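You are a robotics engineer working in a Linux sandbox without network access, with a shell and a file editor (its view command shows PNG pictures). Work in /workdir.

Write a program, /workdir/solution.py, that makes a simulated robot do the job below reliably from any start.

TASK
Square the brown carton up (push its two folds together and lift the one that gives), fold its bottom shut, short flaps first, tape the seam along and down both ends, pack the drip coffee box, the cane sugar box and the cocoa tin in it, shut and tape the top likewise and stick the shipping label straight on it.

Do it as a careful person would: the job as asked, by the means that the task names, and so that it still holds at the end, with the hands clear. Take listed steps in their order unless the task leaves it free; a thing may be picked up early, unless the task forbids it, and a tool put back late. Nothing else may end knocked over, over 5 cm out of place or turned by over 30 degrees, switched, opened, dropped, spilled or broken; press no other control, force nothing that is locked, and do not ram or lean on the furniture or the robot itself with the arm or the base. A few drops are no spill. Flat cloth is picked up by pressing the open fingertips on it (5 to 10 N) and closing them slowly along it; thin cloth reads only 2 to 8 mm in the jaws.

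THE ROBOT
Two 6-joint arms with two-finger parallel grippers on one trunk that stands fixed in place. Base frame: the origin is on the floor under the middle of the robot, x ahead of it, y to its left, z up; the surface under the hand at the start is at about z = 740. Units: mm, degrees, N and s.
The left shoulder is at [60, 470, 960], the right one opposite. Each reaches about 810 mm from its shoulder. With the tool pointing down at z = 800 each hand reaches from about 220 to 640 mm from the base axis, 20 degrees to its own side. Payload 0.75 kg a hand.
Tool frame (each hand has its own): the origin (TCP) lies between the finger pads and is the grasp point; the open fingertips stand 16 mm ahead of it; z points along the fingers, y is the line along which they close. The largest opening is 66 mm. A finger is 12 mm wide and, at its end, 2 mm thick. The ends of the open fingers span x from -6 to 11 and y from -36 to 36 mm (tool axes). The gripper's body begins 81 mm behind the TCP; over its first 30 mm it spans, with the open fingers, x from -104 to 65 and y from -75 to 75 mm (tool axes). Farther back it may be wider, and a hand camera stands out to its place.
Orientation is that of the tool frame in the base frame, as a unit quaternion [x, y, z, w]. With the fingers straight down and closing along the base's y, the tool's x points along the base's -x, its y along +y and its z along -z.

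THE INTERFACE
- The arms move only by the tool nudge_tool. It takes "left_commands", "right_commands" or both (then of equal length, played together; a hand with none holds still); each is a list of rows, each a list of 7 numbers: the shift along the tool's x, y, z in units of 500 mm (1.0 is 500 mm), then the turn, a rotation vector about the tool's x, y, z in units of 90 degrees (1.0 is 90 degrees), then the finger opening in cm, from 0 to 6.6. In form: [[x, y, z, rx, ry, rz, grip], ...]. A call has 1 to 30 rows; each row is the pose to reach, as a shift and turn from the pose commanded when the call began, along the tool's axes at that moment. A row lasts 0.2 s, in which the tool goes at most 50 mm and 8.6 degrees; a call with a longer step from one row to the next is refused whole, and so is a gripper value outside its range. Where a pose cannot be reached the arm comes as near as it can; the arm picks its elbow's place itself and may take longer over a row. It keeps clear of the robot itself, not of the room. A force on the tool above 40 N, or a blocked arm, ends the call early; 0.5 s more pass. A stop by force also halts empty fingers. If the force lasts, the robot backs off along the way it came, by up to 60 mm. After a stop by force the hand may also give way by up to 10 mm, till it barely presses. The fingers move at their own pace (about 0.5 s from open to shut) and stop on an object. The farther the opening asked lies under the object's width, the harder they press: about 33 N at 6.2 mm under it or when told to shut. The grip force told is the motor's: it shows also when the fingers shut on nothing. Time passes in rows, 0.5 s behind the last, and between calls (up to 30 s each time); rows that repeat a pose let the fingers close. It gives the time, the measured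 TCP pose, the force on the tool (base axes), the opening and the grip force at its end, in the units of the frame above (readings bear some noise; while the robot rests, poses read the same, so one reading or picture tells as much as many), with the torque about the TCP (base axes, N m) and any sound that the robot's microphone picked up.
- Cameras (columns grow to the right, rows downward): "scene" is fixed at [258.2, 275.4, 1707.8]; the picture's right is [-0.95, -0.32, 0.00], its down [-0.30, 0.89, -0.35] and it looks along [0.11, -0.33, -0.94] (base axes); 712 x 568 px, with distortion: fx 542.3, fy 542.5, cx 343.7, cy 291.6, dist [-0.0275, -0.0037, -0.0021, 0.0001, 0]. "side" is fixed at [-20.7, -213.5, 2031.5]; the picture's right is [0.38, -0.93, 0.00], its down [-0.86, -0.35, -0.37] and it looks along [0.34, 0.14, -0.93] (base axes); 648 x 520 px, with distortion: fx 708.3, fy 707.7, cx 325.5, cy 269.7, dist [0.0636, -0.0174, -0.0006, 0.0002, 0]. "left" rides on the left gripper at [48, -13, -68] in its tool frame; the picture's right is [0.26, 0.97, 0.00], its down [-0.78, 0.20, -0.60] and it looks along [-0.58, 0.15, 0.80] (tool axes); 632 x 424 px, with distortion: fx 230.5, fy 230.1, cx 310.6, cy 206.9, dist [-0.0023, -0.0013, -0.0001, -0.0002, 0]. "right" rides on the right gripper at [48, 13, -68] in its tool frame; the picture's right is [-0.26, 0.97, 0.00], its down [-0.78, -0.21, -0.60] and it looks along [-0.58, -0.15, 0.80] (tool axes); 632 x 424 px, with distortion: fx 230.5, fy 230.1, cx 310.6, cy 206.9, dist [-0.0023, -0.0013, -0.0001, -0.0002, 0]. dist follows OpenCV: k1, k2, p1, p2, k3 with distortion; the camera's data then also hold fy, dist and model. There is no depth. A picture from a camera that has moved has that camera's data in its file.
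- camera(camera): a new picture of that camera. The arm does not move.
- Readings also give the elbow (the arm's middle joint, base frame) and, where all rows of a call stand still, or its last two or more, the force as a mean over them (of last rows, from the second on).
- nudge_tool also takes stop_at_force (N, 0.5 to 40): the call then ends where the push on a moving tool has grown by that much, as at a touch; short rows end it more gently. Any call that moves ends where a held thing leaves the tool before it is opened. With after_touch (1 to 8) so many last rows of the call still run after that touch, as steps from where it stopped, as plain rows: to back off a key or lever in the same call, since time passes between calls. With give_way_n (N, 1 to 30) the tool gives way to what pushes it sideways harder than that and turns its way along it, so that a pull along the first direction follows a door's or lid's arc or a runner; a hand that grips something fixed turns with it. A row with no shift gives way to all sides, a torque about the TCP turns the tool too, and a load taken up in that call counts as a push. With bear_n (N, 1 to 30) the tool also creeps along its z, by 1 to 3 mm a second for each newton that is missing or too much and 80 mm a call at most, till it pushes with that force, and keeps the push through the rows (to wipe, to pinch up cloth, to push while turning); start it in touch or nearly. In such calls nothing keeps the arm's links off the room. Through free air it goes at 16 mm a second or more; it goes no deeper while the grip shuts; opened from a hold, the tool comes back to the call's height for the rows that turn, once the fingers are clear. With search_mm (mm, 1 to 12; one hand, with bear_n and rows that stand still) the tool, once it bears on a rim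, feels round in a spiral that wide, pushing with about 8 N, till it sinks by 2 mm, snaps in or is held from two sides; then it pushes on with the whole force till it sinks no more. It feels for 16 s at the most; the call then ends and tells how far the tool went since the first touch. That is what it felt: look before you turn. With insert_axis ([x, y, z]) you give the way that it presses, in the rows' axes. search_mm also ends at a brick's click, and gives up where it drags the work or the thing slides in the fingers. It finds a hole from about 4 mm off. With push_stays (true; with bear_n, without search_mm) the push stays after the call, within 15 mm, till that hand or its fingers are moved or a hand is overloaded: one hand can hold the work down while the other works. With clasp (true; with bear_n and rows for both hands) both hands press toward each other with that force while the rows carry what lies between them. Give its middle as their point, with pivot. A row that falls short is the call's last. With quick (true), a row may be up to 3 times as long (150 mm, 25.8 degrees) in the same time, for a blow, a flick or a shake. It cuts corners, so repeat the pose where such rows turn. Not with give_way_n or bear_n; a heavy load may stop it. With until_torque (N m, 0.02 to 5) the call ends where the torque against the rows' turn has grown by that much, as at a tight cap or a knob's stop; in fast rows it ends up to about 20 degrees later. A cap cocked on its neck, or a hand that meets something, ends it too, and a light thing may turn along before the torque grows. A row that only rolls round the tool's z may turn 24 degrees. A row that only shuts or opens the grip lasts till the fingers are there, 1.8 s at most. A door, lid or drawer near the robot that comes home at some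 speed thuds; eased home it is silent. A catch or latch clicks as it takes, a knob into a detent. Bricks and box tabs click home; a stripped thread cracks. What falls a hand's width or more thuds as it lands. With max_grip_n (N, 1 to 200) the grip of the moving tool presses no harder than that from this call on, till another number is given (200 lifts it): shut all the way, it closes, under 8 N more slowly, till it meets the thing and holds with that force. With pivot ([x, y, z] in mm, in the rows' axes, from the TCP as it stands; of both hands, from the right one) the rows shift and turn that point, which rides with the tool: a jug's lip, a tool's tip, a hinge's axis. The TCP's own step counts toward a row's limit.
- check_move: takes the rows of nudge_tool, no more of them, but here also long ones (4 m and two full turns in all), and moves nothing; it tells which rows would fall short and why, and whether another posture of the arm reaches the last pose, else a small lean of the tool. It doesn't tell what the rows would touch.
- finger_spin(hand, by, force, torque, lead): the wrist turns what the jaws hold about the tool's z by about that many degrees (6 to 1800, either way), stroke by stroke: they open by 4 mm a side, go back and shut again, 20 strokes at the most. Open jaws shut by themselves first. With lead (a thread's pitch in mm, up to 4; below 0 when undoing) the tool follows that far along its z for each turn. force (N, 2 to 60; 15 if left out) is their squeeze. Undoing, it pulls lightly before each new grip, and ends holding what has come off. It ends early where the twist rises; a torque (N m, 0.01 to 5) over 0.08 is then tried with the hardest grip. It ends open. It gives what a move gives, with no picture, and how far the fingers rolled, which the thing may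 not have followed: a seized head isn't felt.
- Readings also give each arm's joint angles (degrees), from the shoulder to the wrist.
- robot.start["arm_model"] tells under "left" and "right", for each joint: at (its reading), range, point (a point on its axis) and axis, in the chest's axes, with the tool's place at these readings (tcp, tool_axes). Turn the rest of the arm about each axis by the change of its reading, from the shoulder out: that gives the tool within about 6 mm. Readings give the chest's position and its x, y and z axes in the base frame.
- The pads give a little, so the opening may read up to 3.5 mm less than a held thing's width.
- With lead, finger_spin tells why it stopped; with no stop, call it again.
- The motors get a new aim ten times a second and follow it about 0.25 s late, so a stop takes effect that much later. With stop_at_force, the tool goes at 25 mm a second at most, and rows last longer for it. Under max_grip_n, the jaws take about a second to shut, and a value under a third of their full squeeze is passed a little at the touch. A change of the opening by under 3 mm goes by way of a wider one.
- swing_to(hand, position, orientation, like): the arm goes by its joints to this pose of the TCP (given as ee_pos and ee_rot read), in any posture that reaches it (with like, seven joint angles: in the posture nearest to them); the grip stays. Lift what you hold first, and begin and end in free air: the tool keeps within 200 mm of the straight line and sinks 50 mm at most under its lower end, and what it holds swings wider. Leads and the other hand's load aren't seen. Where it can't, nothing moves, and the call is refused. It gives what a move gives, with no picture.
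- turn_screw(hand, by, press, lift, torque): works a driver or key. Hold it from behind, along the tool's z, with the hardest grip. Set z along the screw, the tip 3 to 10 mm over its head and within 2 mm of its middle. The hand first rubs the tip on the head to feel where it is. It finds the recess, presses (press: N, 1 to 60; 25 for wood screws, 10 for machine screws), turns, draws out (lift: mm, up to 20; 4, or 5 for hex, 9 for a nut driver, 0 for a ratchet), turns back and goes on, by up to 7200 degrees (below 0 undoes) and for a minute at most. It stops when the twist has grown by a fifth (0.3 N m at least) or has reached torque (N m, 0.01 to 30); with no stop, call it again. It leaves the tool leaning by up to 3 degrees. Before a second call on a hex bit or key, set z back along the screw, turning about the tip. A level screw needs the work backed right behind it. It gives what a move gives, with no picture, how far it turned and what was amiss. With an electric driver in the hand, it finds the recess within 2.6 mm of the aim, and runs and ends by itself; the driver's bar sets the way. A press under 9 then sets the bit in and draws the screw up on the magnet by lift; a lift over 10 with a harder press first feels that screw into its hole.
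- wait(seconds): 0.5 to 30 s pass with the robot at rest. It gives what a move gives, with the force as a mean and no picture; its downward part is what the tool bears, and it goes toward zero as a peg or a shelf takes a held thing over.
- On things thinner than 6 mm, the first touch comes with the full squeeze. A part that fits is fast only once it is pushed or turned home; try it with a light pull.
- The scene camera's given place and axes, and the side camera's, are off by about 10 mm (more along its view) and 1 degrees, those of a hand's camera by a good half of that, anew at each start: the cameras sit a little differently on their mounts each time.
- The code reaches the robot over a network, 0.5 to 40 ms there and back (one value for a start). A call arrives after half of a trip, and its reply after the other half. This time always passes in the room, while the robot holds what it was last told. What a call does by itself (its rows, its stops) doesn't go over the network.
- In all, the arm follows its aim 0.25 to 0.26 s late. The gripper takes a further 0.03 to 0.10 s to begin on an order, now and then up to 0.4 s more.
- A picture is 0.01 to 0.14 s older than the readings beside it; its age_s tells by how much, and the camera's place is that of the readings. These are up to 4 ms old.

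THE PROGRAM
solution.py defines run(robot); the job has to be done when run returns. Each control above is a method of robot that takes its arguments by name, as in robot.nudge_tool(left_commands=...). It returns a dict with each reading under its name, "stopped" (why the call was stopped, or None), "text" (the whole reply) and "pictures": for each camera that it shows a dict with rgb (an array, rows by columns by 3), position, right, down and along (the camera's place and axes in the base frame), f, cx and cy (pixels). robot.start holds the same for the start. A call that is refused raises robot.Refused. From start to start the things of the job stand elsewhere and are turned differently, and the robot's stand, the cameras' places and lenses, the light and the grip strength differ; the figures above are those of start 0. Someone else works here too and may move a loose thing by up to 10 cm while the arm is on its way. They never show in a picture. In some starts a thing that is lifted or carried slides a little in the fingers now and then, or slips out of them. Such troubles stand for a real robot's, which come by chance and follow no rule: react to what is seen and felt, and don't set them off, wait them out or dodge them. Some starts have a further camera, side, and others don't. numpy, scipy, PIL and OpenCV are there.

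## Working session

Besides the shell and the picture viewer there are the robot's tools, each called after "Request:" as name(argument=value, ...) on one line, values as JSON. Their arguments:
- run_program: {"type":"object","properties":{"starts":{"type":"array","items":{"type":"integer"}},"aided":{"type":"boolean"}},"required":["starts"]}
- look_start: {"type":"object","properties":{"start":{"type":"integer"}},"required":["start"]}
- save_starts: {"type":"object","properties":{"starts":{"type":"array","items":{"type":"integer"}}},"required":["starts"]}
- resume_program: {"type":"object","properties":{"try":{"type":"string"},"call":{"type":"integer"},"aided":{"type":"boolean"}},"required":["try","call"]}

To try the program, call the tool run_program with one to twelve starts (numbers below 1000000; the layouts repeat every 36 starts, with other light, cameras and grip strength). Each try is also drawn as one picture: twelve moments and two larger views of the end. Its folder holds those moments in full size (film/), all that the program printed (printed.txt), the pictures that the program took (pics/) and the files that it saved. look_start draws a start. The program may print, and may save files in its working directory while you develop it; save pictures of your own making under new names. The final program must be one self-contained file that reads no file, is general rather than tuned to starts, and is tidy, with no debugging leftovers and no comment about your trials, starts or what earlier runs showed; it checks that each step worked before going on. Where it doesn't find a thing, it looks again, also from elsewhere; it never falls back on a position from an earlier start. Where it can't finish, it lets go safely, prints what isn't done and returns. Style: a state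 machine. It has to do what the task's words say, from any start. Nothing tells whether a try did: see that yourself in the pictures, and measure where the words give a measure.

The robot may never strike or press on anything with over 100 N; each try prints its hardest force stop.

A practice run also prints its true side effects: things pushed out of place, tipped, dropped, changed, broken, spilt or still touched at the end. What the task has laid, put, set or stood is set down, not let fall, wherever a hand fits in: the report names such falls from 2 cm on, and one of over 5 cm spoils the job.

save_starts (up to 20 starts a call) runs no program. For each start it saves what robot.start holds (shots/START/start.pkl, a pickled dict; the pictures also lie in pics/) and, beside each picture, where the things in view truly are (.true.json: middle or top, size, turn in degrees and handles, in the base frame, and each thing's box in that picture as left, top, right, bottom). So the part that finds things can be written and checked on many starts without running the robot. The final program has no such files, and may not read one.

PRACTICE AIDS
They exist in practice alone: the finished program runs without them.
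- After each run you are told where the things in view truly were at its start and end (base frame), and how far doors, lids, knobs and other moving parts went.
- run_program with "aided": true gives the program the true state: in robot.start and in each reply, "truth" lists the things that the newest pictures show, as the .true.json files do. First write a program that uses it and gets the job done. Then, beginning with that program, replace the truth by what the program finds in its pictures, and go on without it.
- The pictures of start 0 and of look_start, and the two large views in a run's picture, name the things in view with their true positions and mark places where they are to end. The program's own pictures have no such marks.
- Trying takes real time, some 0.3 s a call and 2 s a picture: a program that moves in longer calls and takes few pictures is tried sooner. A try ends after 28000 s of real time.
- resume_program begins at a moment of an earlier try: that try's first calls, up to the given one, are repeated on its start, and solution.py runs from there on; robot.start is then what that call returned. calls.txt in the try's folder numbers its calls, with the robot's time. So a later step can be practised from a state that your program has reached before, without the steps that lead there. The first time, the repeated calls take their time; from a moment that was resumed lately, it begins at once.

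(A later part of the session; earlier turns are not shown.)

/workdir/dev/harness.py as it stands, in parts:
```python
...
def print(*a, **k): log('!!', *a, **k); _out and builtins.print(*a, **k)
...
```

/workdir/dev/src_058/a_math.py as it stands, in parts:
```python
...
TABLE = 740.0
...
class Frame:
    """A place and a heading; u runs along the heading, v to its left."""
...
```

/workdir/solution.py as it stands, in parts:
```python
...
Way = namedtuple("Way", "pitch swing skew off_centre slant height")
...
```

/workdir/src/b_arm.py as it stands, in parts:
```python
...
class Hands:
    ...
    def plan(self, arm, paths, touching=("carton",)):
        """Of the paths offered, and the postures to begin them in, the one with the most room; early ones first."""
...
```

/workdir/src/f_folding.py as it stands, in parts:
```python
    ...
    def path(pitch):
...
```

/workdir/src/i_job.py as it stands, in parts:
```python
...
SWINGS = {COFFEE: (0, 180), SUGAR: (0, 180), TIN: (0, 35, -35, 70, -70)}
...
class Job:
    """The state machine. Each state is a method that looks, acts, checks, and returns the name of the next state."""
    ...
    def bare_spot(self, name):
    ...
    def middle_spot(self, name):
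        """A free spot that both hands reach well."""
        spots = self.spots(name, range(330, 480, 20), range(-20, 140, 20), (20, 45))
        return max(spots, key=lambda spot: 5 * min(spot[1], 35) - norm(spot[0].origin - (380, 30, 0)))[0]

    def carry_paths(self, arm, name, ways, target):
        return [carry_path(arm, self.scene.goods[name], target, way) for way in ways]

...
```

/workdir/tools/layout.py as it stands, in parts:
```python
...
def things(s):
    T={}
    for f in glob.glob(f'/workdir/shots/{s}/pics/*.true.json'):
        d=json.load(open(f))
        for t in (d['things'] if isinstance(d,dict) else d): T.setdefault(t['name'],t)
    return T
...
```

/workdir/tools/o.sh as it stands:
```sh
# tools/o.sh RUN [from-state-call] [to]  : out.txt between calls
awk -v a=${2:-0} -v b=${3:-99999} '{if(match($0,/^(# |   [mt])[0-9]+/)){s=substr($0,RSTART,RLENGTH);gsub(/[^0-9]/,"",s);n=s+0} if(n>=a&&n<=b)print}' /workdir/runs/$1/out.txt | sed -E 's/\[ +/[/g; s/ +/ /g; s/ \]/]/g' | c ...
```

```bash
cd /workdir && cat tools/dry.py dev/why.py dev/dry_settings.py; cat dev/harness.py
```

```text
"""Kinematic dry run of the whole job on the saved layouts: python3 tools/dry.py [-v] layouts..."""
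import sys, glob, pickle, random
for f in sorted(glob.glob('/workdir/src/*.py')): exec(compile(open(f).read(), f, 'exec'))
sys.path.insert(0, '/workdir/tools'); from layout import things
np.set_printoptions(precision=0, suppress=True, linewidth=170)
V = '-v' in sys.argv
class Refused(Exception): pass
def dry(s):
    T = things(s % 36); rnd = random.Random(s); W = {}; out = []; worst = {}
    w = T['brown carton inside']; f = Frame(*w['top'][:2], w['yaw']); W['flat'] = vec(*f.at(75, 44)[:2], w['yaw'])
    for n, g in GOODS.items(): t = T[n]; W[g.colour] = vec(*t['centre'][:2], t['yaw'])
    t = T['shipping label']; W['white'] = vec(*t['centre'][:2], wrap(t['yaw'] + 90, 180))
    t = T.get('red tape gun')
    W['gun'] = vec(*Frame(*t['centre'][:2], t['yaw']).at(141.5 - 230.5, 33.2 - 50.5)[:2], t['yaw']) if t else vec(*Frame(rnd.uniform(390, 535), rnd.uniform(-600, -470), h := rnd.uniform(-10, 33)).at(-89, -17)[:2], h)
    class R: start = pickle.load(open(f'/workdir/shots/{s % 36}/start.pkl', 'rb'))
    R.Refused = Refused; job = Job(R); H = job.hands; G = globals(); H.calls = H.rows = 0
    def note(key, v):
        k = (str(job.state) + ('' if job.scene.on_flaps else '2'), key); worst[k] = min(worst.get(k, 1e9), v)
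    def check(arm):
        q = arm.aim(arm.q, arm.goal.push); m = np.minimum(q - LOWEST, HIGHEST - q); note(arm.name[0] + 'J%d' % (m.argmin() + 1), m.min() - 3)
        note(arm.name[0] + 'reach', arm.spare_reach(arm.pose_at(q)) - 3); pts = arm.goal.outline(); note(arm.name[0] + 'table', pts[:9, 2].min() - TABLE - 4)
        note(arm.name[0] + 'trunk', TRUNK.clearance(pts) - 5); note('hands', np.linalg.norm(H.left.goal.outline()[:, None] - H.right.goal.outline(), axis=2).min() - 25)
        note(arm.name[0] + 'D', 60 - norm(arm.pose_at(q).p - arm.goal.p)); note(arm.name[0] + 'sing', abs(q[4]) - 3)
        for n, b in H.blocks.items():
            if n not in ('carton', *H.touch): note(arm.name[0] + '-' + n.split()[-2 if ' box' in n else -1], b.clearance(pts) - 5)
    def play(todo):
        H.calls += math.ceil(len(todo) / 25); H.rows += len(todo)
        for goals in todo:
            for a, g in goals.items(): q = a.q; a.order = a.advance(g); note(a.name[0] + 'jump', 20 - abs(a.q - q).max())
            for a in goals: check(a)
        return []
    def swing(arm, q):
        H.calls += 1; q0 = arm.q; H.touch = ()
        for t in np.linspace(0, 1, 12):
            arm.q = q0 + (q - q0) * t; arm.goal = arm.pose_at(arm.q, arm.goal.grip); pts = arm.goal.outline()
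            for n, b in {**H.blocks, 'trunk': TRUNK}.items(): note(arm.name[0] + 'swing-' + n.split()[-1], b.clearance(pts) - 3)
            note('swing-hands', np.linalg.norm(H.left.goal.outline()[:, None] - H.right.goal.outline(), axis=2).min() - 90)
    H.touch = (); H.play, H.swing, H.wait = play, swing, lambda t: None
    H.where = lambda a: a.goal
    H.tip = lambda a: (p := a.goal.p + a.goal.R @ a.tip) * LEVEL + max(p[2], TABLE) * Z
    H.gap = lambda a: a.goal.grip or (21 if a is H.right and job.state == 'tape' else getattr(H, 'width', 0))
    old_enter = H.enter
    def enter(arm, paths, touching=('carton',)):
        p = H.plan(arm, paths, touching); note(arm.name[0] + 'room', p.room)
        if V: out.append(f'   {job.state} {arm.name} room {p.room:.0f} opt {[k for k, x in enumerate(paths) if x is p.path]} {p.q}')
        r = old_enter(arm, paths, touching); H.touch = touching; return r
    H.enter = enter
    job.eyes.snap = lambda arm: type('P', (), dict(slack=CAMERA_SLACK, n=0)); job.eyes.calibrate = lambda flat: Sighting(FLAT_CARTON, flat, 1, None); job.eyes.overview = lambda *a: None; job.scene.glance = lambda: None; G['measure_grip'] = lambda *a: np.zeros(4)
    G0 = globals(); G0['tape_contrast'] = lambda *a: np.ones(15); job.scene.in_carton = lambda name: (job.eyes.look(H.left, job.scene.creases.origin, 270, VIEWS[3]) or out.append('   no view'), True)[1]
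    job.eyes.bare[:] = (job.eyes.cells[:, 0] > 250) & (job.eyes.cells[:, 1] < EDGES[s % 36])
    def find(shape, expected, pictures, *a):
        key = 'x' if shape.colour in ('white', 'light') and a[0] == 70 else 'flat' if shape is FLAT_CARTON else 'gun' if shape is LYING_GUN else shape.colour
        return Sighting(shape, W.get(key, expected).astype(float).copy(), 1, None)
    G['find'] = find; G['fit'] = lambda shape, guess, *a: Sighting(shape, guess, 1, [None])
    def hook(name, before):
        old = getattr(job, name); setattr(job, name, lambda *a, **k: before(old, *a, **k))
    def carry(old, arm, name, ways, target, *a):
        H.width = 2 * job.scene.goods[name].half[1]; r = old(arm, name, ways, target, *a); d = target(); W[GOODS[name].colour] = vec(*d.origin[:2], d.heading)
        if job.state != 'pack' or not a: out.append(f'   {job.state} {arm.name} {name} to {W[GOODS[name].colour]} spare {job.spare_room(Block(*W[GOODS[name].colour], *GOODS[name].size[:2])):.0f}')
        H.carried = getattr(H, 'carried', 0) + 1
        if H.carried > 12: raise RuntimeError('endless carrying')
        return r
    hook('carry', carry)
    def slide_(hands, start, end): SLIDE(hands, start, end); W['flat'] = vec(*end.origin[:2], end.heading)
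    G['drag_flat'] = slide_
    def edge(s, axis, sense, keys, expected): s.go(*[k for k in keys if k[1 - axis] < expected + 32])
    TapeRun.roll_to_edge = edge; OLDGO = GO
    TapeRun.go = lambda s, *k, **kw: (GO(s, *k, **kw), setattr(s, 'heard_at', s.key[0]), ['snap'] * (k[-1][2] == 54))[2]
    G['print'] = lambda *a: out.append('   !! ' + ' '.join(map(str, a)))
    for name, stub in STUBS.items():
        if hasattr(job, name): setattr(job, name, stub)
    job.run(); del G['print']
    bad = [f'{st}:{k}={v:.0f}' for (st, k), v in worst.items() if v < -0.5 and not any(x in f'{st}:{k}' for x in IGNORE)]
    return f'{s} flat {job.flat_place} bot {job.bottom_place} pack {job.pack_place} carried {getattr(H, "carried", 0) - 3} calls {H.calls} rows {H.rows}\n   ' + ' '.join(bad) + ''.join('\n' + o for o in out)
EDGES = pickle.load(open('/workdir/dev/edges.pkl', 'rb'))
SLIDE, GO = drag_flat, TapeRun.go; STUBS = {}; IGNORE = []
exec(open('/workdir/dev/dry_settings.py').read())
if __name__ == '__main__':
    from multiprocessing import Pool
    ss = [int(a) for a in sys.argv[1:] if a[0] != '-'] or range(36)
    with Pool(maxtasksperchild=1) as p:
        for r in p.imap(dry, ss): print(r)
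# appended to dry settings: explains the room of each option when the best is poor
_plan = Hands.plan
def plan(s, arm, paths, touching=('carton',)):
    p = _plan(s, arm, paths, touching)
    if p.room < WHY and not getattr(s, 'told', 0) > 1:
        s.told = getattr(s, 'told', 0) + 1; import builtins; blocks = {n: b for n, b in s.blocks.items() if n not in touching}
        for k, path in enumerate(paths[:12]):
            poses = [(0, path[0])] + [(i + 1, a.blend(b, j / n)) for i, (a, b) in enumerate(itertools.pairwise(path)) for n in [math.ceil(a.steps_to(b.pushing(a.push), 40, 8))] for j in range(1, n + 1)]
            for q in arm.postures(path[0]):
                w = {}
                def note(key, v, i):
                    if v < w.get(key, (5, 0))[0]: w[key] = (round(v), i)
                for i, pose in poses:
                    note('reach', arm.spare_reach(pose) / 2, i)
                    if arm.spare_reach(pose) < 2: break
                    new = arm.posture_near(pose, q); m = np.minimum(new - LOWEST, HIGHEST - new) - 3; note('J%d' % (m.argmin() + 1), m.min(), i); note('jump', 45 - abs(new - q).max(), i); q = new
                    pts = pose.outline(); note('table', (pts[:9, 2].min() - TABLE - 2) / 2, i)
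                    for n, b in {**blocks, 'trunk': TRUNK}.items(): note(n, b.clearance(pts) / 2, i)
                builtins.print(arm.name, k, len(path), w)
    return p
Hands.plan = plan
SETBACKS=4; IGNORE=["tape:r-gun","tape2:r-gun","sing","hold:swing-hands","hold2:swing-hands","pack2:swing-hands","tape2:rtrunk","check_flaps:swing-hands","check_flaps2:swing-hands","splay2:hands"]


# ======== development harness (not part of the final program)
import os, pickle, builtins, time, traceback
np.set_printoptions(precision=1, suppress=True, linewidth=200)
_out = open('out.txt', 'a', buffering=1) if 'runs' in os.getcwd() else None
def log(*a, **k): builtins.print(*a, file=_out, **k)
def print(*a, **k): log('!!', *a, **k); _out and builtins.print(*a, **k)
class Spy:
    def __init__(s, robot, n=0):
        s.r, s.n, s.start, s.Refused, s.T, s.now, s.log, s.t = robot, n, robot.start, robot.Refused, {}, {}, [], 0; s.note(robot.start)
    def note(s, r):
        t = r.get('truth') or []; s.now = {x['name']: x for x in (t['things'] if isinstance(t, dict) else t)}
        for k, x in s.now.items():
            if k in s.T and 'centre' in x and (k == 'brown carton' or 'carton' not in k) and k != 'leaflet' and (d := norm(vec(*x['centre']) - s.T[k]['centre'])) > 25 and min(norm(vec(*r.get(a + '_ee_pos', (0, 0, 0))) - x['centre']) for a in ('left', 'right')) > (60 if 'gun' not in k and 'carton' not in k else 230) and 'left_ee_pos' in r: log(f'  MOVED {s.n}', k, np.round(s.T[k]['centre']), '->', np.round(x['centre']))
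        s.T.update(s.now); s.t = r.get('time', s.t)
    def __getattr__(s, name):
        if name.startswith('__'): raise AttributeError(name)
        def call(**k):
            s.n += 1
            try: r = getattr(s.r, name)(**k)
            except s.Refused as e: log(f'  REFUSED {s.n}', str(e)[:150]); raise
            s.note(r); s.log.append((s.n, name, {k: v for k, v in r.items() if k != 'pictures'}))
            for l in r['text'].split('\n'):
                if 'out of reach' in l: log(f'  SHORT {s.n}', l[:5], l[50:190])
                if l.startswith('stopped'): log(f'  STOP {s.n}', l[8:100])
                if l.startswith('heard') and re.sub('rip|snap|[, ]', '', l[6:]): log(f'  SOUND {s.n}', l[6:80])
            return r
        return call
SPY = JOB = None
def flapstate():
    return ' '.join(f"{''.join(w[0] for w in n.split()[2:])}={t['now']:.0f}" for n, t in sorted(SPY.now.items()) if 'now' in t and 'carton' in n and abs(t['now']) > 2.5 and abs(t['now'] - 90) > 1.5 and 'back wall' not in n and 'right wall' not in n)
def true_carton():
    T = SPY.T
    try:
        p, q = vec(*T['brown carton back wall']['pivot']), vec(*T['brown carton left wall']['pivot']); u = unit(p - q)
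        v = unit(q - vec(*T['brown carton left wall']['centre']) - 1.75 * u); return np.r_[(p + q) / 2 - 75 * v, heading_of(u)]
    except KeyError: return np.zeros(4)
def hook(owner, name):
    def deco(f):
        old = owner[name] if isinstance(owner, dict) else getattr(owner, name)
        def new(*a, **k): return f(old, *a, **k)
        owner.__setitem__(name, new) if isinstance(owner, dict) else setattr(owner, name, new)
    return deco
@hook(Hands, 'move')
def _(old, s, left=None, right=None, **k):
    try: old(s, left, right, **k)
    finally:
        log(f'   m{SPY.n}', *[f"{a.name[0]} {s.tip(a).round().astype(int)} e{s.lag(a).round().astype(int)} F{np.round(s.reading[a.name+'_contact_force']).astype(int)} g{s.gap(a):.0f}" + (f" D{d:.0f}" if (d := norm(a.order.p - s.reading[a.name+'_ee_pos'])) > 45 else '')
                            for a, p in zip(s.arms, (left, right)) if p is not None], flapstate())
@hook(Hands, 'enter')
def _(old, s, arm, paths, touching=('carton',)):
    p = s.plan(arm, paths, touching); log(f'  enter {SPY.n} {arm.name} room {p.room:.0f} option', [k for k, x in enumerate(paths) if x is p.path], None if p.q is None else p.q.round().astype(int))
    return old(s, arm, paths, touching)
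PICS = []
@hook(Eyes, 'shoot')
def _(old, s, camera):
    r = old(s, camera); r[0]['n'] = SPY.n; return r
@hook(Picture, '__init__')
def _(old, s, shot, *a): old(s, shot, *a); s.n = shot.get('n', 0); PICS.append((s.n, s.p, s.R))
@hook(Picture, 'remounted')
def _(old, s, *a): old(s, *a); PICS.append((s.n, s.p, s.R)); return s
def overlay(shape, r, pictures):
    for k, p in enumerate(pictures):
        f = f'see_{p.n:04d}.jpg'; im = cv2.imread(f) if os.path.exists(f) else np.clip(p.rgb - 4, 0, 255).astype('u1')[..., ::-1].copy()
        for q in p.silhouette(shape.hulls(r.x), None if r.nudges is None else r.nudges[k]):
            cv2.polylines(im, [(np.clip(q, -2000, 2000) * 16).round().astype('i4')], True, (0, 255, 0) if r.quality > .6 else (0, 0, 255), 1, cv2.LINE_AA, 4)
        cv2.imwrite(f, im)
@hook(globals(), 'find')
def _(old, shape, expected, pictures, *a):
    t = time.process_time(); r = old(shape, expected, pictures, *a); overlay(shape, r, pictures)
    log(f'  find {[p.n for p in pictures]} {shape.colour} q {r.quality:.2f}', r.x, f'{time.process_time() - t:.1f}s'); return r
@hook(globals(), 'fit')
def _(old, shape, guess, pictures, cov=None):
    r = old(shape, guess, pictures, cov)
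    if cov is not None or shape.spread[0] < 10: overlay(shape, r, pictures); log(f'  fit {[p.n for p in pictures]} q {r.quality:.2f}', r.x)
    return r
@hook(Eyes, 'calibrate')
def _(old, s, flat):
    x = old(s, flat)
    for a in s.hands.arms: log('  cal', a.name, a.zero, a.mount)
    return x
@hook(Scene, 'see_flat')
def _(old, s, *a):
    r = old(s, *a); t = SPY.T.get('brown carton back wall')
    if t: u = unit((vec(*t['pivot']) - SPY.T['brown carton left wall']['pivot']) * LEVEL); log('  = flat', s.carton, 'err', s.carton - np.r_[(t['pivot'] - 180 * u)[:2], heading_of(u)])
    return r
@hook(Scene, 'see_carton')
def _(old, s, *a):
    r = old(s, *a); t = true_carton(); log('  = carton', s.carton, 'flaps', np.round(s.flaps).astype(int), *(['err', s.carton[:2] - t[:2], '%.1f' % wrap(s.carton[2] - t[3], 180), 'z %.0f' % t[2], flapstate()] if SPY.T else [])); return r
@hook(Scene, 'see_good')
def _(old, s, name, *a):
    old(s, name, *a); t = SPY.T.get(name); g = s.goods[name]
    if t: log('  =', name, g.origin[:2], 'err', g.origin[:2] - t['centre'][:2], '%.0f' % wrap(g.heading - t['yaw'], 1 if 'tin' in name else 180))
@hook(Scene, 'see_label')
def _(old, s, *a):
    old(s, *a); t = SPY.T.get('shipping label'); g = s.label
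    if t: log('  = label', g.origin[:2], 'err', g.origin[:2] - t['centre'][:2], '%.1f' % wrap(g.heading - t['yaw'] - 90, 180))
@hook(Scene, 'see_gun')
def _(old, s, *a):
    old(s, *a); t = SPY.T.get('red tape gun'); g = s.gun
    if t: log('  = gun', g.origin[:2], 'err', (g.at(-197, 33) - Frame(*t['centre'][:2], t['yaw']).at(141.5 - 197, 33 - 50.5))[:2], '%.1f' % wrap(g.heading - t['yaw']))
def true_roller(s):
    g = SPY.now.get('red tape gun')
    if not g: return ''
    from scipy.optimize import least_squares
    c, h = vec(*g['centre']), vec(*g['handles'][0]); G0 = s.hands.where(s.arm).R @ GUN_GRIP[1].T
    G = turn(least_squares(lambda x: np.r_[c + turn(x) @ G0 @ vec(-93.3, -17.2, 0) - h, 100 * ((turn(x) @ G0)[:, 2] @ G0[:, 1])], np.zeros(3)).x) @ G0
    t = true_carton(); u = toward(s.box.heading + wrap(t[3] - s.box.heading, 180)); o = c + G @ vec(141.5, -50.5, 0) - t[:3] - 52 * Z
    return 'true %.0f %.0f v %.0f psi %.0f' % (-o @ u, o[2], o @ np.cross(Z, u), math.degrees(math.atan2(-G[2, 0], G[:, 0] @ u)))
@hook(TapeRun, 'go')
def _(old, s, *keys, **k):
    n = len(s.hands.sounds); r = old(s, *keys, **k); log(f'   t{SPY.n}', true_roller(s), 'est %.0f %.0f' % tuple(s.place), 'want', *np.round(s.key).astype(int), 'gap %.1f' % s.hands.gap(s.arm), *s.hands.sounds[n:]); return r
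@hook(Scene, 'see_tape')
def _(old, s):
    r = old(s); log('  = tape', *(f'{100 * x:.0f}' for x in r)); return r
@hook(Scene, 'in_carton')
def _(old, s, name):
    r = old(s, name); t = SPY.T.get(name); b = s.creases; c = true_carton(); log('  = in carton', name, r, *([np.round([(t['centre'] - c[:3]) @ b.u, (t['centre'] - c[:3]) @ b.v, t['centre'][2]]), 'yaw %.0f' % wrap(t['yaw'] - c[3], 180)] if t else [])); return r
@hook(globals(), 'measure_grip')
def _(old, eyes, grip, spread):
    r = old(eyes, grip, spread); GRIPS.append((SPY.n, grip, r, eyes.hands.where(eyes.hands.right)[:2], SPY.now.get('red tape gun'))); return r
GRIPS = []
@hook(Job, 'advance')
def _(old, s):
    robot, s.hands.robot = s.hands.robot, None
    pickle.dump((plain(s), SPY.T), open(f'state_{SPY.n}.pkl', 'wb')); s.hands.robot = robot
    log(f'# {SPY.n} {s.state} t={SPY.t:.0f} real={time.time() - T0:.0f}')
    if s.state in STOP: s.state = None; s.todo = []; return
    old(s)
def plain(o, seen=None):
    """classes of this file by name, so that a later version can load them"""
    if isinstance(o, tuple) and hasattr(o, '_fields'): return ('@nt', type(o).__name__, [plain(x) for x in o])
    if isinstance(o, Eyes): return ('@eyes', o.bare, o.slack is CAMERA_SLACK)
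    if isinstance(o, Hands): return ('@hands', [plain(a) for a in o.arms], plain(o.blocks), {k: v for k, v in o.reading.items() if k != 'pictures'})
    if isinstance(o, (Job, Arm, Frame)): return ('@', type(o).__name__, plain(o.__dict__))
    if isinstance(o, Scene): return {k: plain(v) for k, v in o.__dict__.items() if k not in ('hands', 'eyes', 'outline')} | dict(outline=o.outline and o.outline.x)
    if isinstance(o, Counter): return o
    if isinstance(o, dict): return {k: plain(v) for k, v in o.items()}
    if isinstance(o, list): return [plain(x) for x in o]
    return o
def revive(o):
    if isinstance(o, tuple) and o and isinstance(o[0], str) and o[0] == '@nt': return globals()[o[1]](*map(revive, o[2]))
    if isinstance(o, tuple) and o and isinstance(o[0], str) and o[0] == '@': x = object.__new__(globals()[o[1]]); x.__dict__.update(revive(o[2])); return x
    if isinstance(o, Counter): return o
    if isinstance(o, dict): return {k: revive(v) for k, v in o.items()}
    if isinstance(o, list): return [revive(x) for x in o]
    return o
STOP = (); RESUME = None; STATE = None; T0 = time.time()
def run(robot):
    global SPY, JOB
    SPY = Spy(robot, RESUME[1] if RESUME else 0); JOB = job = Job(SPY)
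    if RESUME:
        d, T = pickle.load(open(f'/workdir/runs/{RESUME[0]}/state_{RESUME[1]}.pkl', 'rb')); d = d[2]; h, e = d.pop('hands'), d.pop('eyes'); SPY.T = {**T, **SPY.T}
        job.scene.__dict__.update(revive(d.pop('scene'))); job.__dict__.update(revive(d)); job.eyes.bare = e[1]; x = job.scene.outline; job.scene.outline = None if x is None else Sighting({3: FLAT_CARTON, 4: TUBE, 8: standing_carton(False), 12: standing_carton(True)}[len(x)], x, 1, None); job.eyes.slack = CAMERA_SLACK if e[2] else LOOSE_CAMERA_SLACK
        for a, b in zip(job.hands.arms, revive(h[1])): a.__dict__.update(b.__dict__)
        job.hands.blocks = revive(h[2]); job.hands.reading = {**h[3], **job.hands.reading}; job.state = STATE or job.state; job.setbacks.clear()
    try: job.run()
    except Exception: log(traceback.format_exc()); raise
    finally: log(f'# {SPY.n} end t={SPY.t:.0f} real={time.time() - T0:.0f}'); pickle.dump((SPY.log, PICS), open('log.pkl', 'wb')); pickle.dump(GRIPS, open('grips.pkl', 'wb'))
```

```bash
cd /workdir && cp dev/dry_settings.py dev/dry_settings.base && (cat dev/dry_settings.base; cat <<'EOF'

_park = Job.park
def park(s, name):
    import builtins
    ways = [Way(pitch, swing, skew, 0, 0, TABLE + 105) for skew in (0, 18) for pitch in (85, 70, 55, 42) for swing in SWINGS[name]]
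    for arm, spot in ((s.hands.left, s.bare_spot(name)), (s.hands.right, s.middle_spot(name))):
        paths = s.carry_paths(arm, name, ways, Frame(*spot.origin[:2], spot.heading, TABLE))
        p = s.hands.plan(arm, paths, ('carton', name)); p2 = s.hands.plan(arm, [x[:5] for x in paths], ('carton', name))
        builtins.print(name, s.scene.goods[name].origin[:2], arm.name, spot.origin[:2], spot.heading, 'room %.1f' % p.room, [ways[k][:3] for k, x in enumerate(paths) if x is p.path], 'pickup only %.1f' % p2.room)
    _park(s, name)
Job.park = park
EOF
) > dev/dry_settings.py; python3 tools/dry.py 9; python3 tools/dry.py 25; python3 tools/dry.py 1; cp dev/dry_settings.base dev/dry_settings.py
```

```text
drip coffee box [390. 138.] left [500. 385.] 0 room 14.0 [(85, 0, 0)] pickup only 14.0
drip coffee box [390. 138.] right [350. 100.] 20 room 3.3 [(42, 0, 18)] pickup only 3.3
cocoa tin [576.  54.] left [320. 385.] 0 room 0.6 [(70, 0, 0)] pickup only 0.6
cocoa tin [576.  54.] right [410. 100.] 20 room 0.5 [(42, 0, 0)] pickup only 0.5
9 flat [ 385. -115.  -85.] bot [378. -55. -56.] pack [375. -20. -50.] carried 2 calls 406 rows 1879
   clear_table:ljump=-5 clear_table:l-feeder=-4 shut2:ltrunk=-4 stick_label2:hands=-5
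   clear_table left drip coffee box to [500. 385.   0.] spare 117
   clear_table left cocoa tin to [320. 385.   0.] spare 100
drip coffee box [352. 211.] left [340. 400.] 0 room 14.0 [(85, 0, 0)] pickup only 14.0
drip coffee box [352. 211.] right [370.  80.] 20 room -inf [] pickup only -inf
cane sugar box [469. 259.] left [480. 400.] 0 room 12.9 [(70, 0, 0)] pickup only 14.0
cane sugar box [469. 259.] right [370.  80.] 20 room -174.7 [(42, 0, 0)] pickup only -174.7
cocoa tin [591.  87.] left [320. 310.] 0 room 0.8 [(70, 0, 0)] pickup only 0.8
cocoa tin [591.  87.] right [370.  80.] 20 room -108.7 [(42, 0, 0)] pickup only -107.7
25 flat [385. -95. -95.] bot [378. -55. -56.] pack [375. -20. -50.] carried 3 calls 416 rows 1922
   clear_table:l-feeder=-3 square:lD=-5 shut2:ltrunk=-4 stick_label2:hands=-5
   clear_table left drip coffee box to [340. 400.   0.] spare 112
   clear_table left cane sugar box to [480. 400.   0.] spare 126
   clear_table left cocoa tin to [320. 310.   0.] spare 21
cane sugar box [350. 178.] left [340. 340.] 0 room 14.0 [(85, 180, 0)] pickup only 14.0
cane sugar box [350. 178.] right [390.  20.] 20 room 0.0 [(42, 0, 0)] pickup only 1.1
drip coffee box [377.  73.] left [320. 265.] 0 room 10.5 [(85, 0, 0)] pickup only 14.0
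drip coffee box [377.  73.] right [370.  80.] 20 room 11.9 [(55, 0, 18)] pickup only 11.9
cocoa tin [530.  62.] left [440. 325.] 0 room 0.4 [(70, 0, 0)] pickup only 13.4
cocoa tin [530.  62.] right [370.  60.] 20 room 7.1 [(42, 0, 0)] pickup only 7.1
cocoa tin [370.  60.] left [440. 325.] 0 room -0.3 [(85, 0, 0)] pickup only 14.0
cocoa tin [370.  60.] right [370.  60.] 20 room 14.0 [(55, 0, 0)] pickup only 14.0
cocoa tin [370.  60.] left [440. 325.] 0 room -0.3 [(85, 0, 0)] pickup only 14.0
cocoa tin [370.  60.] right [370.  60.] 20 room 14.0 [(55, 0, 0)] pickup only 14.0
cocoa tin [370.  60.] left [320. 310.] -45 room 14.0 [(85, 0, 0)] pickup only 14.0
cocoa tin [370.  60.] right [470. 120.] 20 room -17.2 [(42, 0, 0)] pickup only 14.0
1 flat [385. -95. -75.] bot [378. -55. -56.] pack [375. -20. -50.] carried 6 calls 447 rows 2057
   square:l-tin=-5 pack2:lswing-carton=-30 shut2:ltrunk=-4 stick_label2:hands=-5
   clear_table left cane sugar box to [340. 340.   0.] spare 51
   clear_table left drip coffee box to [320. 265.   0.] spare -21
   clear_table right cocoa tin to [370.  60.  20.] spare -93
   clear_table right cocoa tin to [370.  60.  20.] spare -93
   clear_table right cocoa tin to [370.  60.  20.] spare -93
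   pack left cocoa tin to [320. 310. -45.] spare 21
```

```bash
cd /workdir && cat src/d_shapes.py src/e_eyes.py
```

```text
# ------------------------------------------------------------------------------------------------ shapes

# The carton: half its length and width to the middle of the walls and to their outside; from its middle to the
# creases of the short and the long flaps; a flap's length; the height of its middle on its flaps and on its bottom.
HALF_LENGTH, HALF_WIDTH, OUTER_LENGTH, OUTER_WIDTH = 106.8, 76.7, 108.5, 78.5
SHORT_CREASE, LONG_CREASE, FLAP = 46.5, 50.3, 76.5
ON_FLAPS, ON_BOTTOM = TABLE + 126.5, TABLE + 52.5
LABEL_HEIGHT = TABLE + 75

Good = namedtuple("Good", "colour size")
COFFEE, SUGAR, TIN = "drip coffee box", "cane sugar box", "cocoa tin"
GOODS = {COFFEE: Good("teal", (105, 52, 42)), SUGAR: Good("yellow", (108, 42, 30)), TIN: Good("red", (54, 54, 40))}


def cuboid(*ranges):
    return np.array(list(itertools.product(*ranges)), float)


def cylinder(x, y, radius, heights):
    return np.array([(x + radius * c, y + radius * s, z) for c, s in map(cos_sin, range(0, 360, 18)) for z in heights])


def rigid(colour, parts, z, period):
    return Shape(colour, lambda x: [Frame(*x, z).place(part) for part in parts], vec(100, 100, 60), period)


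FLAT_CARTON = rigid("card", [
    cuboid((-181, 181), (-50, 50), (.5, 10)),
    cuboid((-177, -33), (-123, 123), (5, 10)), cuboid((-27, 177), (-126.5, 126.5), (8, 12)),
    cuboid((-177, 27), (-126.5, 126.5), (0, 4)), cuboid((33, 177), (-123, 123), (2, 6))], TABLE, 180)
LABEL = [cuboid((-50, 50), (-32, 32), (0,))]

# The tape gun, from its roller: x runs from the handle to the roller, z along the roller.
GUN_HANDLE = vec(-230.5, 33.2, 0)
GUN_RED = [cuboid((-64.5, 64.5), (-10.3, 10.3), (-14, 14)) + GUN_HANDLE, cylinder(-106, 60, 38, (25.3,))]
GUN_HEIGHT = TABLE + 29
LYING_GUN = rigid("red", [part - GUN_HANDLE for part in GUN_RED], GUN_HEIGHT, 360)


def lying_tube(x):
    """The opened carton on its front wall: place and heading of that wall, and the angle of the short walls."""
    co, si = cos_sin(x[3])
    ring = [(u * (105 + 3.5 * si) + 150 * co * up, (4 + 153 * si) * up) for u in (-1, 1) for up in (0, 1)]
    return [Frame(*x[:3], TABLE).place(np.array([(u, v, z) for u, z in ring for v in (-125, 125)]))]


TUBE = Shape("card", lying_tube, vec(100, 100, 60, 30), 180)


def standing_carton(on_flaps):
    """The standing carton. Unknowns: place, heading, skew, and how far each upper flap leans in (short ones at -u
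    and +u, long ones at -v and +v); standing on its flaps, how far those lean in."""
    unit_flap = cuboid((-1, 1), (0, FLAP), (-1.75, 1.75))
    body = cuboid((-OUTER_LENGTH, OUTER_LENGTH), (-OUTER_WIDTH, OUTER_WIDTH), (-48.4 if on_flaps else -52.5, 48.4))
    creases = [(-X, HALF_LENGTH, SHORT_CREASE, 72), (X, HALF_LENGTH, SHORT_CREASE, 72),
               (-Y, HALF_WIDTH, LONG_CREASE, 102), (Y, HALF_WIDTH, LONG_CREASE, 102)]

    def hulls(x):
        parts = [body]
        for k, angle in enumerate(x[4:]):
            out, distance, height, half = creases[k % 4]
            up, (co, si) = (Z if k < 4 else -Z), cos_sin(angle)
            axes = np.array([half * (LEVEL - abs(out)), up * co - out * si, out * co + up * si])
            parts.append(out * distance + up * height + unit_flap @ axes)
        frame = Frame(*x[:3], ON_FLAPS if on_flaps else ON_BOTTOM)
        frame.v = toward(x[2] + 90 + x[3])
        return [frame.place(part) for part in parts]

    return Shape("card", hulls, np.r_[100, 100, 60, 4, [25] * 4, [2] * 4 * on_flaps], 180)


def good_shape(name, size, floor=TABLE):
    length, width, height = size
    if name != TIN:
        hull = cuboid((-length / 2, length / 2), (-width / 2, width / 2), (0, height))
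    elif length == width:
        hull = cylinder(0, 0, width / 2, (0, height))
    else:
        hull = cylinder(0, height / 2, height / 2, (-width / 2, width / 2))[:, [0, 2, 1]]
    return rigid(GOODS[name].colour, [hull], floor, 1 if length == width else 180)


# Where the tape is to lie, from the middle of the carton's top: up the +u end, along the seam and down the other end.
TAPE_SPOTS = np.array([(OUTER_LENGTH, 0, z) for z in (-40, -25, -12)] + [(u, 0, 0) for u in np.linspace(95, -95, 9)]
                      + [(-OUTER_LENGTH, 0, z) for z in (-12, -25, -40)])
TAPE_CONTRAST = 0.075


def tape_contrast(picture, top, nudge):
    """How much each of the tape's spots differs from the card to both sides of it; -1 where it is not in view."""
    normals = np.where(TAPE_SPOTS[:, 2:] < 0, np.sign(TAPE_SPOTS[:, :1]) * top.u, Z)
    rays = picture.p - top.place(TAPE_SPOTS)
    seen = (rays * normals).sum(1) > 0.22 * np.linalg.norm(rays, axis=1)
    card = picture.mask("card")
    colours = []
    for v in (-46, -11, 11, 46):
        points = top.place(TAPE_SPOTS + v * Y)
        pixels = picture.project(points, nudge).astype("f4")[None]
        colours.append(np.log(cv2.remap(picture.rgb, pixels, None, cv2.INTER_LINEAR)[0] + 1))
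        seen &= picture.sample(card if abs(v) > 20 else picture.value > 40, points, nudge)
    change = (colours[1] + colours[2] - colours[0] - colours[3]) / 2
    return np.where(seen, np.linalg.norm(change - 0.6 * change.mean(1, keepdims=True), axis=1), -1)


def on_feeder(x, picture):
    """Whether the dark top of the feeder shows on three sides of a label."""
    around = np.array([(u, v, 0) for u in (-10, 10, 30, 50, 70) for v in (-45, 45)] + [(70, 0, 0), (70, 20, 0), (70, -20, 0)])
    ahead = Frame(x[0], x[1], wrap(x[2], 180), LABEL_HEIGHT)
    return picture.sample(picture.value < .75 * picture.grey, ahead.place(around)).mean() > .8


def held_gun(hand, grip, spread):
    """The gun's handle and hub in the hand. Unknowns: how far the gun has slid along and across the fingers, and how
    far it has turned about their closing line and about the tool's axis."""
    def hulls(x):
        p, R = shifted_grip(grip, x)
        return [hand.p + (part - p) @ R @ hand.R.T for part in GUN_RED]

    return Shape("red", hulls, spread, 360)


def shifted_grip(grip, x):
    p, R = grip
    return p + R @ vec(x[0], 0, x[1]), R @ turn(vec(0, x[2], x[3]))


# ----------------------------------------------------------------------------------------------- looking

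# A view: the hand's heading from the arm's own plane, its pitch and its roll.
VIEWS = [(0, 72, 0), (28, 55, 0), (-28, 58, 0), (0, 90, 0), (35, 80, 0), (-15, 42, 0)]
SEAM_VIEWS = [((0, 58, 0), (55, 58, 0)), ((-22, 45, 0), (72, 48, 0)), ((22, 68, 0), (40, 42, 0))]   # left, right
CALIBRATION_VIEWS = [(0, 75, 0), (35, 45, 55), (-10, 30, 0), (-35, 50, -60), (10, 90, -140), (25, 75, 110)]


# The edges of an open finger in the hand camera's view: where each begins, its way, and the steps along it.
FINGER_EDGES = [((-0.9, 32.5, 15.7), (-.36, .1, -1), range(3, 56, 4)), ((-0.9, 32.5, 15.7), (1, 0, 0), range(3, 8)),
                ((8.6, 34.8, 15.7), (.21, .42, -1), range(3, 43, 3))]


def camera_mount(picture, tool, brightest):
    """How a hand's camera sits on its mount, from where it shows the fingers: they are dark in every picture."""
    triples = np.array([[np.add(start, np.multiply(way, step)), np.add(start, np.multiply(way, step + 1)), (3, 38, 0)]
                        for start, way, steps in FINGER_EDGES for step in steps])
    points, ahead, within = (tool.p + np.vstack([triples, triples * (1, -1, 1)]) @ tool.R.T).transpose(1, 0, 2)
    nudge, prior = np.zeros(6), np.diag(MOUNT_SPREAD ** -2)
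    for reach in (32, 24, 16, 12, 8, 4, 3, 3):
        pixels = picture.project(points, nudge)
        normals = (picture.project(ahead, nudge) - pixels)[:, ::-1] * (1, -1)
        normals *= (np.sign(((pixels - picture.project(within, nudge)) * normals).sum(1)) / np.hypot(*normals.T))[:, None]
        offsets = np.arange(-reach, reach, 0.25)
        probes = (pixels[:, None] + normals[:, None] * offsets[:, None]).astype("f4")
        profile = cv2.remap(brightest, probes[..., 0], probes[..., 1], cv2.INTER_LINEAR, None, cv2.BORDER_REPLICATE)
        rise = (profile[:, 6:] - profile[:, :-6]) * (profile[:, :-6] < 100)
        error = offsets[rise.argmax(1) + 3]
        jacobian = np.array([((picture.project(points, nudge + step) - pixels) * normals).sum(1) / 0.1
                             for step in 0.1 * np.eye(6)]).T
        weighted = jacobian.T * (rise.max(1) > 10) / ((reach / 5) ** 2 + error ** 2)
        nudge += np.linalg.solve(weighted @ jacobian + prior, weighted @ error - prior @ nudge)
    if np.median(abs(error)) > 0.8:
        raise Setback("the fingers were not made out")
    return (nudge.reshape(2, 3) @ tool.R).ravel()


class Eyes:
    """Takes pictures, calibrates the arms by them and finds things."""

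    def __init__(self, hands):
        self.hands = hands
        self.slack = LOOSE_CAMERA_SLACK
        self.cells = cuboid(range(200, 700, 10), range(0, 500, 10), (TABLE,))
        self.bare = np.zeros(len(self.cells), bool)

    def shoot(self, camera):
        shot = self.hands.robot.camera(camera=camera)["pictures"][camera]
        left, _, right = np.linalg.svd(np.column_stack([shot["right"], shot["down"], shot["along"]]))
        return shot, vec(*shot["position"]), left @ right

    def overview(self, camera="scene"):
        return Picture(*self.shoot(camera), LOOSE_CAMERA_SLACK)

    def snap(self, arm):
        """A picture from a hand's camera, where it now is; it also adds to the map of the bare table."""
        self.hands.wait(0.5)
        shot, p, R = self.shoot(arm.name)
        picture = Picture(shot, *self.hands.corrected(arm, p, R), self.slack)
        picture.remounted(self.hands.where(arm).R, arm.mount)
        if self.slack is CAMERA_SLACK:
            self.bare |= picture.sample(picture.plain & (picture.strength < .08), self.cells)
        return picture

    def viewpoint(self, arm, target, distance, view):
        """A posture from which the camera sees the target clear of the fingers, as near to the view as may be."""
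        swing, pitch, roll = view
        for lower, farther in itertools.product((0, 12, 24, 36), (1, .85, 1.2)):
            R = pitched(heading_of(target - arm.shoulder) + swing * arm.sign, pitch - lower, roll * arm.sign)
            camera = target - R @ unit(vec(-.26, -.06 * arm.sign, .96)) * distance * farther
            pose = Pose(camera - R @ vec(48, 13 * arm.sign, -68), R, OPEN, NONE)
            for q in sorted(arm.postures(pose), key=lambda q: abs(q[3])):
                if ((q > LOWEST + 8).all() and (q < HIGHEST - 8).all() and abs(q[0] - 20) < 70 and abs(q[3]) < 125
                        and arm.spare_reach(pose) > 12 and self.hands.clearance(arm, q) > 35):
                    return q
        return None

    def look(self, arm, target, distance, view):
        q = self.viewpoint(arm, target, distance, view)
        if q is None:
            return None
        if abs(q - arm.q).max() > 0.5:
            self.hands.travel(arm, q)
        if arm.goal.grip < OPEN:
            self.hands.grip(arm, OPEN)
        return self.snap(arm)

    def locate(self, what, seek, target, distance, arms, enough=0.8):
        """Look from view after view till seek(pictures) gives a good sighting. The first views aim at the target,
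        later ones at what was glimpsed or around it, and the fixed cameras help with where to aim."""
        best = Sighting(None, None, 0, None)
        for k, view in enumerate(VIEWS):
            if k == 2 and best.quality < 0.4:
                fixed = [name for name in self.hands.robot.start["pictures"] if name not in ("left", "right")]
                glimpses = [seek([self.overview(name)]) for name in fixed]
                best = best_of([best, *(glimpse._replace(quality=min(glimpse.quality, .45)) for glimpse in glimpses)])
            aim = vec(*best.x[:2], target[2]) if best.quality > 0.3 else target + (k > 1) * 110 * toward(90 * k)
            pictures = [picture for arm in arms if (picture := self.look(arm, aim, distance, view))]
            if pictures:
                best = best_of([best, seek(pictures)])
            if best.quality > max(enough - 0.06 * k, 0.55):
                return best
        raise Setback(f"the {what} was not found")

    def calibrate(self, flat):
        """Find both cameras' mounts from the fingers, then the joints' offsets from many views of the flat carton."""
        hands, pictures, effects, mounts = self.hands, [], [], []
        for index, arm in enumerate(hands.arms):
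            own = []
            for view in CALIBRATION_VIEWS:
                picture = self.look(arm, vec(*flat[:2], TABLE), 360, view)
                if picture and fit(FLAT_CARTON, flat, [picture]).quality > 0.35:
                    _, R, axes, points = arm.chain(arm.q)
                    joints = np.vstack([np.radians(np.cross(axes, picture.p - points)).T, axes.T])
                    effects.append(np.kron(np.eye(2)[index], np.hstack([joints, np.kron(np.eye(2), R)])))
                    own.append((picture, hands.where(arm)))
            hands.rest(arm)
            if len(own) < 4:
                raise Setback("the flat carton was seen too seldom")
            mounts.append(camera_mount(*own[0], np.max([picture.value for picture, _ in own], axis=0)))
            pictures += [picture.remounted(tool.R, mounts[-1]) for picture, tool in own]
        effect, spread = np.vstack(effects), np.diag(np.tile(ARM_SPREAD, 2) ** 2)
        slack = np.tile(CAMERA_SLACK, len(pictures))
        covariance = effect @ spread @ effect.T + np.diag(slack ** 2)
        sighting = fit(FLAT_CARTON, flat, pictures, covariance)
        errors = spread @ effect.T @ np.linalg.solve(covariance, sighting.nudges.ravel())
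        unexplained = (sighting.nudges.ravel() - effect @ errors) / slack
        if sighting.quality < 0.3 or unexplained.std() > 1.3:
            raise Setback("the views of the flat carton disagree")
        for arm, mount, error in zip(hands.arms, mounts, errors.reshape(2, 12)):
            arm.zero, arm.mount, arm.q = error[:6], mount + error[6:], arm.q + error[:6]
            arm.goal = arm.pose_at(arm.q, arm.goal.grip)
        self.slack = CAMERA_SLACK
        return sighting
```

```bash
cd /workdir && W=170 tools/o.sh 059_start9 0 400 | grep -v "find\|fit" | tail -50; python3 - <<'EOF'
import sys; sys.path.insert(0,'tools')
from layout import things
for s in (9,25,1):
    T=things(s)
    for n,t in T.items():
        if 'carton' not in n: print(s,n,t.get('centre'),t.get('size'),t.get('yaw'))
EOF
```

```text
 m68 l [499 386 873] e[-1 1 0] F[6 0 -1] g66 
 = drip coffee box [498.3 386.2] err [-4.7 -0.8] -0
# 71 clear_table t=93 real=155
 enter 71 left room 0 option [5] [39 45 56 0 47 0]
 m73 l [569 50 813] e[-3 -4 -1] F[-7 7 0] g66 
 = cocoa tin [574.7 54.6] err [-1.3 0.6] 0
 m76 l [578 54 792] e[3 0 2] F[-4 2 1] g66 
 m77 l [578 51 777] e[4 -3 11] F[-5 2 10] g66 
 m78 l [576 56 791] e[1 2 1] F[0 0 -3] g66 
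 m79 l [579 58 794] e[1 0 4] F[4 -4 -2] g66 
 m80 l [579 53 779] e[1 -5 13] F[-6 3 10] g66 
 m81 l [579 59 792] e[1 1 2] F[3 -1 -2] g66 
 m82 l [572 49 795] e[1 -1 5] F[2 -1 -2] g66 
 m83 l [573 48 773] e[1 -3 7] F[2 -3 7] g66 
 m84 l [571 47 795] e[-1 -4 5] F[2 -2 -2] g66 
!! clear_table: a finger has landed on the cocoa tin
 m85 l [562 53 904] e[-3 -3 1] F[-8 7 -1] g66 
# 87 clear_table t=118 real=194
 enter 87 left room -1 option [5] [39 45 55 0 47 0]
 m90 l [571 54 815] e[-4 -1 1] F[-8 9 0] g66 
 = cocoa tin [572.5 52.9] err [-1.5 -0.1] 0
 m93 l [571 53 789] e[-2 0 -1] F[-1 1 1] g66 
 m94 l [572 49 774] e[-1 -4 8] F[1 0 6] g66 
 m95 l [569 49 792] e[-3 -4 2] F[0 1 -2] g66 
 m96 l [579 56 796] e[3 -1 6] F[7 -7 -2] g66 
 m97 l [578 52 778] e[2 -5 12] F[-6 2 10] g66 
 m98 l [578 57 792] e[2 0 2] F[0 -1 -2] g66 
 m99 l [571 47 796] e[2 -2 6] F[2 -1 -2] g66 
 m100 l [569 48 773] e[0 -1 7] F[-6 5 8] g66 
 m101 l [568 48 792] e[-1 -1 2] F[1 0 -3] g66 
!! clear_table: a finger has landed on the cocoa tin
 m102 l [561 52 904] e[-2 -2 0] F[-8 6 -1] g66 
# 104 clear_table t=146 real=240
 enter 104 left room -0 option [5] [39 45 56 0 47 0]
 m107 l [570 52 812] e[-3 -1 -2] F[-8 7 0] g66 
 = cocoa tin [572. 52.] err [-2. -0.] 0
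 m110 l [571 51 788] e[-1 -1 -2] F[-1 2 2] g66 
 m111 l [572 47 773] e[0 -5 7] F[2 -3 8] g66 
 m112 l [569 48 792] e[-3 -4 2] F[0 0 -3] g66 
 m113 l [576 56 794] e[1 0 4] F[0 0 -2] g66 
 m114 l [578 52 777] e[2 -4 11] F[-3 1 9] g66 
 m115 l [576 55 793] e[0 -1 3] F[1 -1 -2] g66 
 m116 l [569 46 796] e[1 -2 6] F[-2 2 -2] g66 
 m117 l [569 46 772] e[0 -2 6] F[2 0 5] g66 
 m118 l [568 46 791] e[-1 -2 1] F[0 1 -1] g66 
!! clear_table: a finger has landed on the cocoa tin
 m119 l [560 52 902] e[-2 -1 -1] F[-8 5 0] g66 
# 121 clear_table t=172 real=282
# 121 lay_out t=172 real=285
# 121 end t=172 real=285
9 drip coffee box [390.0, 138.0, 761.0] [105.0, 52.0, 42.0] -171.0
9 cane sugar box [378.0, 299.0, 755.0] [108.0, 42.0, 30.0] -139.0
9 cocoa tin [576.0, 54.0, 760.0] [54.0, 54.0, 40.0] -75.0
9 shipping label [585.0, 174.0, 815.0] [64.0, 100.0, 0.0] -84.0
9 label feeder [617.0, 177.0, 777.0] [120.0, 118.0, 75.0] -84.0
25 drip coffee box [352.0, 211.0, 761.0] [105.0, 52.0, 42.0] 163.0
25 cane sugar box [469.0, 259.0, 755.0] [108.0, 42.0, 30.0] 62.0
25 cocoa tin [591.0, 87.0, 760.0] [54.0, 54.0, 40.0] -147.0
25 shipping label [581.0, 208.0, 815.0] [64.0, 100.0, 0.0] -90.0
25 label feeder [614.0, 208.0, 777.0] [120.0, 118.0, 75.0] -90.0
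1 drip coffee box [377.0, 73.0, 761.0] [105.0, 52.0, 42.0] -2.0
1 cane sugar box [350.0, 178.0, 755.0] [108.0, 42.0, 30.0] 51.0
1 cocoa tin [530.0, 62.0, 760.0] [54.0, 54.0, 40.0] -170.0
1 shipping label [468.0, 226.0, 815.0] [64.0, 100.0, 0.0] -78.0
1 label feeder [500.0, 233.0, 777.0] [120.0, 118.0, 75.0] -78.0
1 leaflet [777.0, -174.0, 873.0] [420.0, 193.0, 265.0] -97.0
```

```bash
cd /workdir && ls runs/059_start9 | head -60; cat tools/v.py | head -50
```

```text
calls.txt
film
film.png
grips.pkl
log.pkl
out.txt
pics
printed.txt
see_0005.jpg
see_0009.jpg
see_0012.jpg
see_0016.jpg
see_0020.jpg
see_0024.jpg
see_0029.jpg
see_0032.jpg
see_0036.jpg
see_0040.jpg
see_0044.jpg
see_0047.jpg
see_0050.jpg
see_0056.jpg
see_0060.jpg
see_0070.jpg
see_0075.jpg
see_0092.jpg
see_0109.jpg
solution.py
state_0.pkl
state_104.pkl
state_121.pkl
state_47.pkl
state_56.pkl
state_71.pkl
state_87.pkl
import json,glob,pickle,sys,time,os
from PIL import Image
for f in sorted(glob.glob('/workdir/src/[a-h]_*.py')): exec(open(f).read())
np.set_printoptions(precision=1,suppress=True,linewidth=170)
sys.path.insert(0,'/workdir/tools'); from layout import things
def shot(f):
    d=json.load(open(f.replace('.png','.json'))); d['rgb']=np.array(Image.open(f).convert('RGB')); return d
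def pic(f,slack=LOOSE_CAMERA_SLACK):
    d=shot(f); u,_,vt=np.linalg.svd(np.column_stack([d['right'],d['down'],d['along']])); return Picture(d,vec(*d['position']),u@vt,slack)
def draw(p,shape,s,k=0,col=(0,255,0),im=None):
    im=np.clip(p.rgb-4,0,255).astype('u1')[...,::-1].copy() if im is None else im
    for q in p.silhouette(shape.hulls(s.x),None if s.nudges is None else s.nudges[k]): cv2.polylines(im,[(np.clip(q,-2000,2000)*16).round().astype('i4')],True,col,1,cv2.LINE_AA,4)
    return im
def sheet(ims,cols,scale=1,f='/workdir/view/m.png'):
    h=max(i.shape[0] for i in ims); w=max(i.shape[1] for i in ims); ims=[cv2.copyMakeBorder(i,0,h-i.shape[0],0,w-i.shape[1],0) for i in ims]; ims+=[ims[0]*0]*(-len(ims)%cols)
    cv2.imwrite(f,cv2.resize(np.vstack([np.hstack(ims[i:i+cols]) for i in range(0,len(ims),cols)]),None,fx=scale,fy=scale,interpolation=cv2.INTER_AREA))
def runpic(run,n):
    L,P=pickle.load(open(f'/workdir/runs/{run}/log.pkl','rb')); P={k:(p,R) for k,p,R in P}; ns=[k for k,name,_ in L if name=='camera']
    f=sorted(glob.glob(f'/workdir/runs/{run}/pics/*.png'),key=lambda f:int(os.path.basename(f).split('_')[0]))[ns.index(n)-len(ns)]
    p=Picture(shot(f),*P[n],CAMERA_SLACK); p.n=n; return p
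def truth(run,n):
    T={}
    for k,_,r in pickle.load(open(f'/workdir/runs/{run}/log.pkl','rb'))[0]:
        t=r.get('truth') or []; t=t['things'] if isinstance(t,dict) else t
        if k<=n: T.update({x['name']:x for x in t})
    return T
def runhands(run,n):
    """Hands with the calibration and the readings of call n"""
    L=pickle.load(open(f'/workdir/runs/{run}/log.pkl','rb'))[0]; r={}
    for k,_,x in L:
        if k<=n: r.update(x)
    h=Hands(type('R',(),dict(start=r))); f=sorted(glob.glob(f'/workdir/runs/{run}/state_*.pkl'),key=os.path.getmtime)[-1]
    for a,b in zip(h.arms,pickle.load(open(f,'rb'))[0][2]['hands'][1]): a.zero,a.mount=b[2]['zero'],b[2]['mount']
    return h
```

```bash
cd /workdir && python3 -c "
import cv2,numpy as np
a=cv2.imread('runs/059_start9/see_0075.jpg'); b=cv2.imread('runs/059_start9/see_0050.jpg')
cv2.imwrite('view/m.png',np.hstack([a,b]))"
```

```text
(no output)
```

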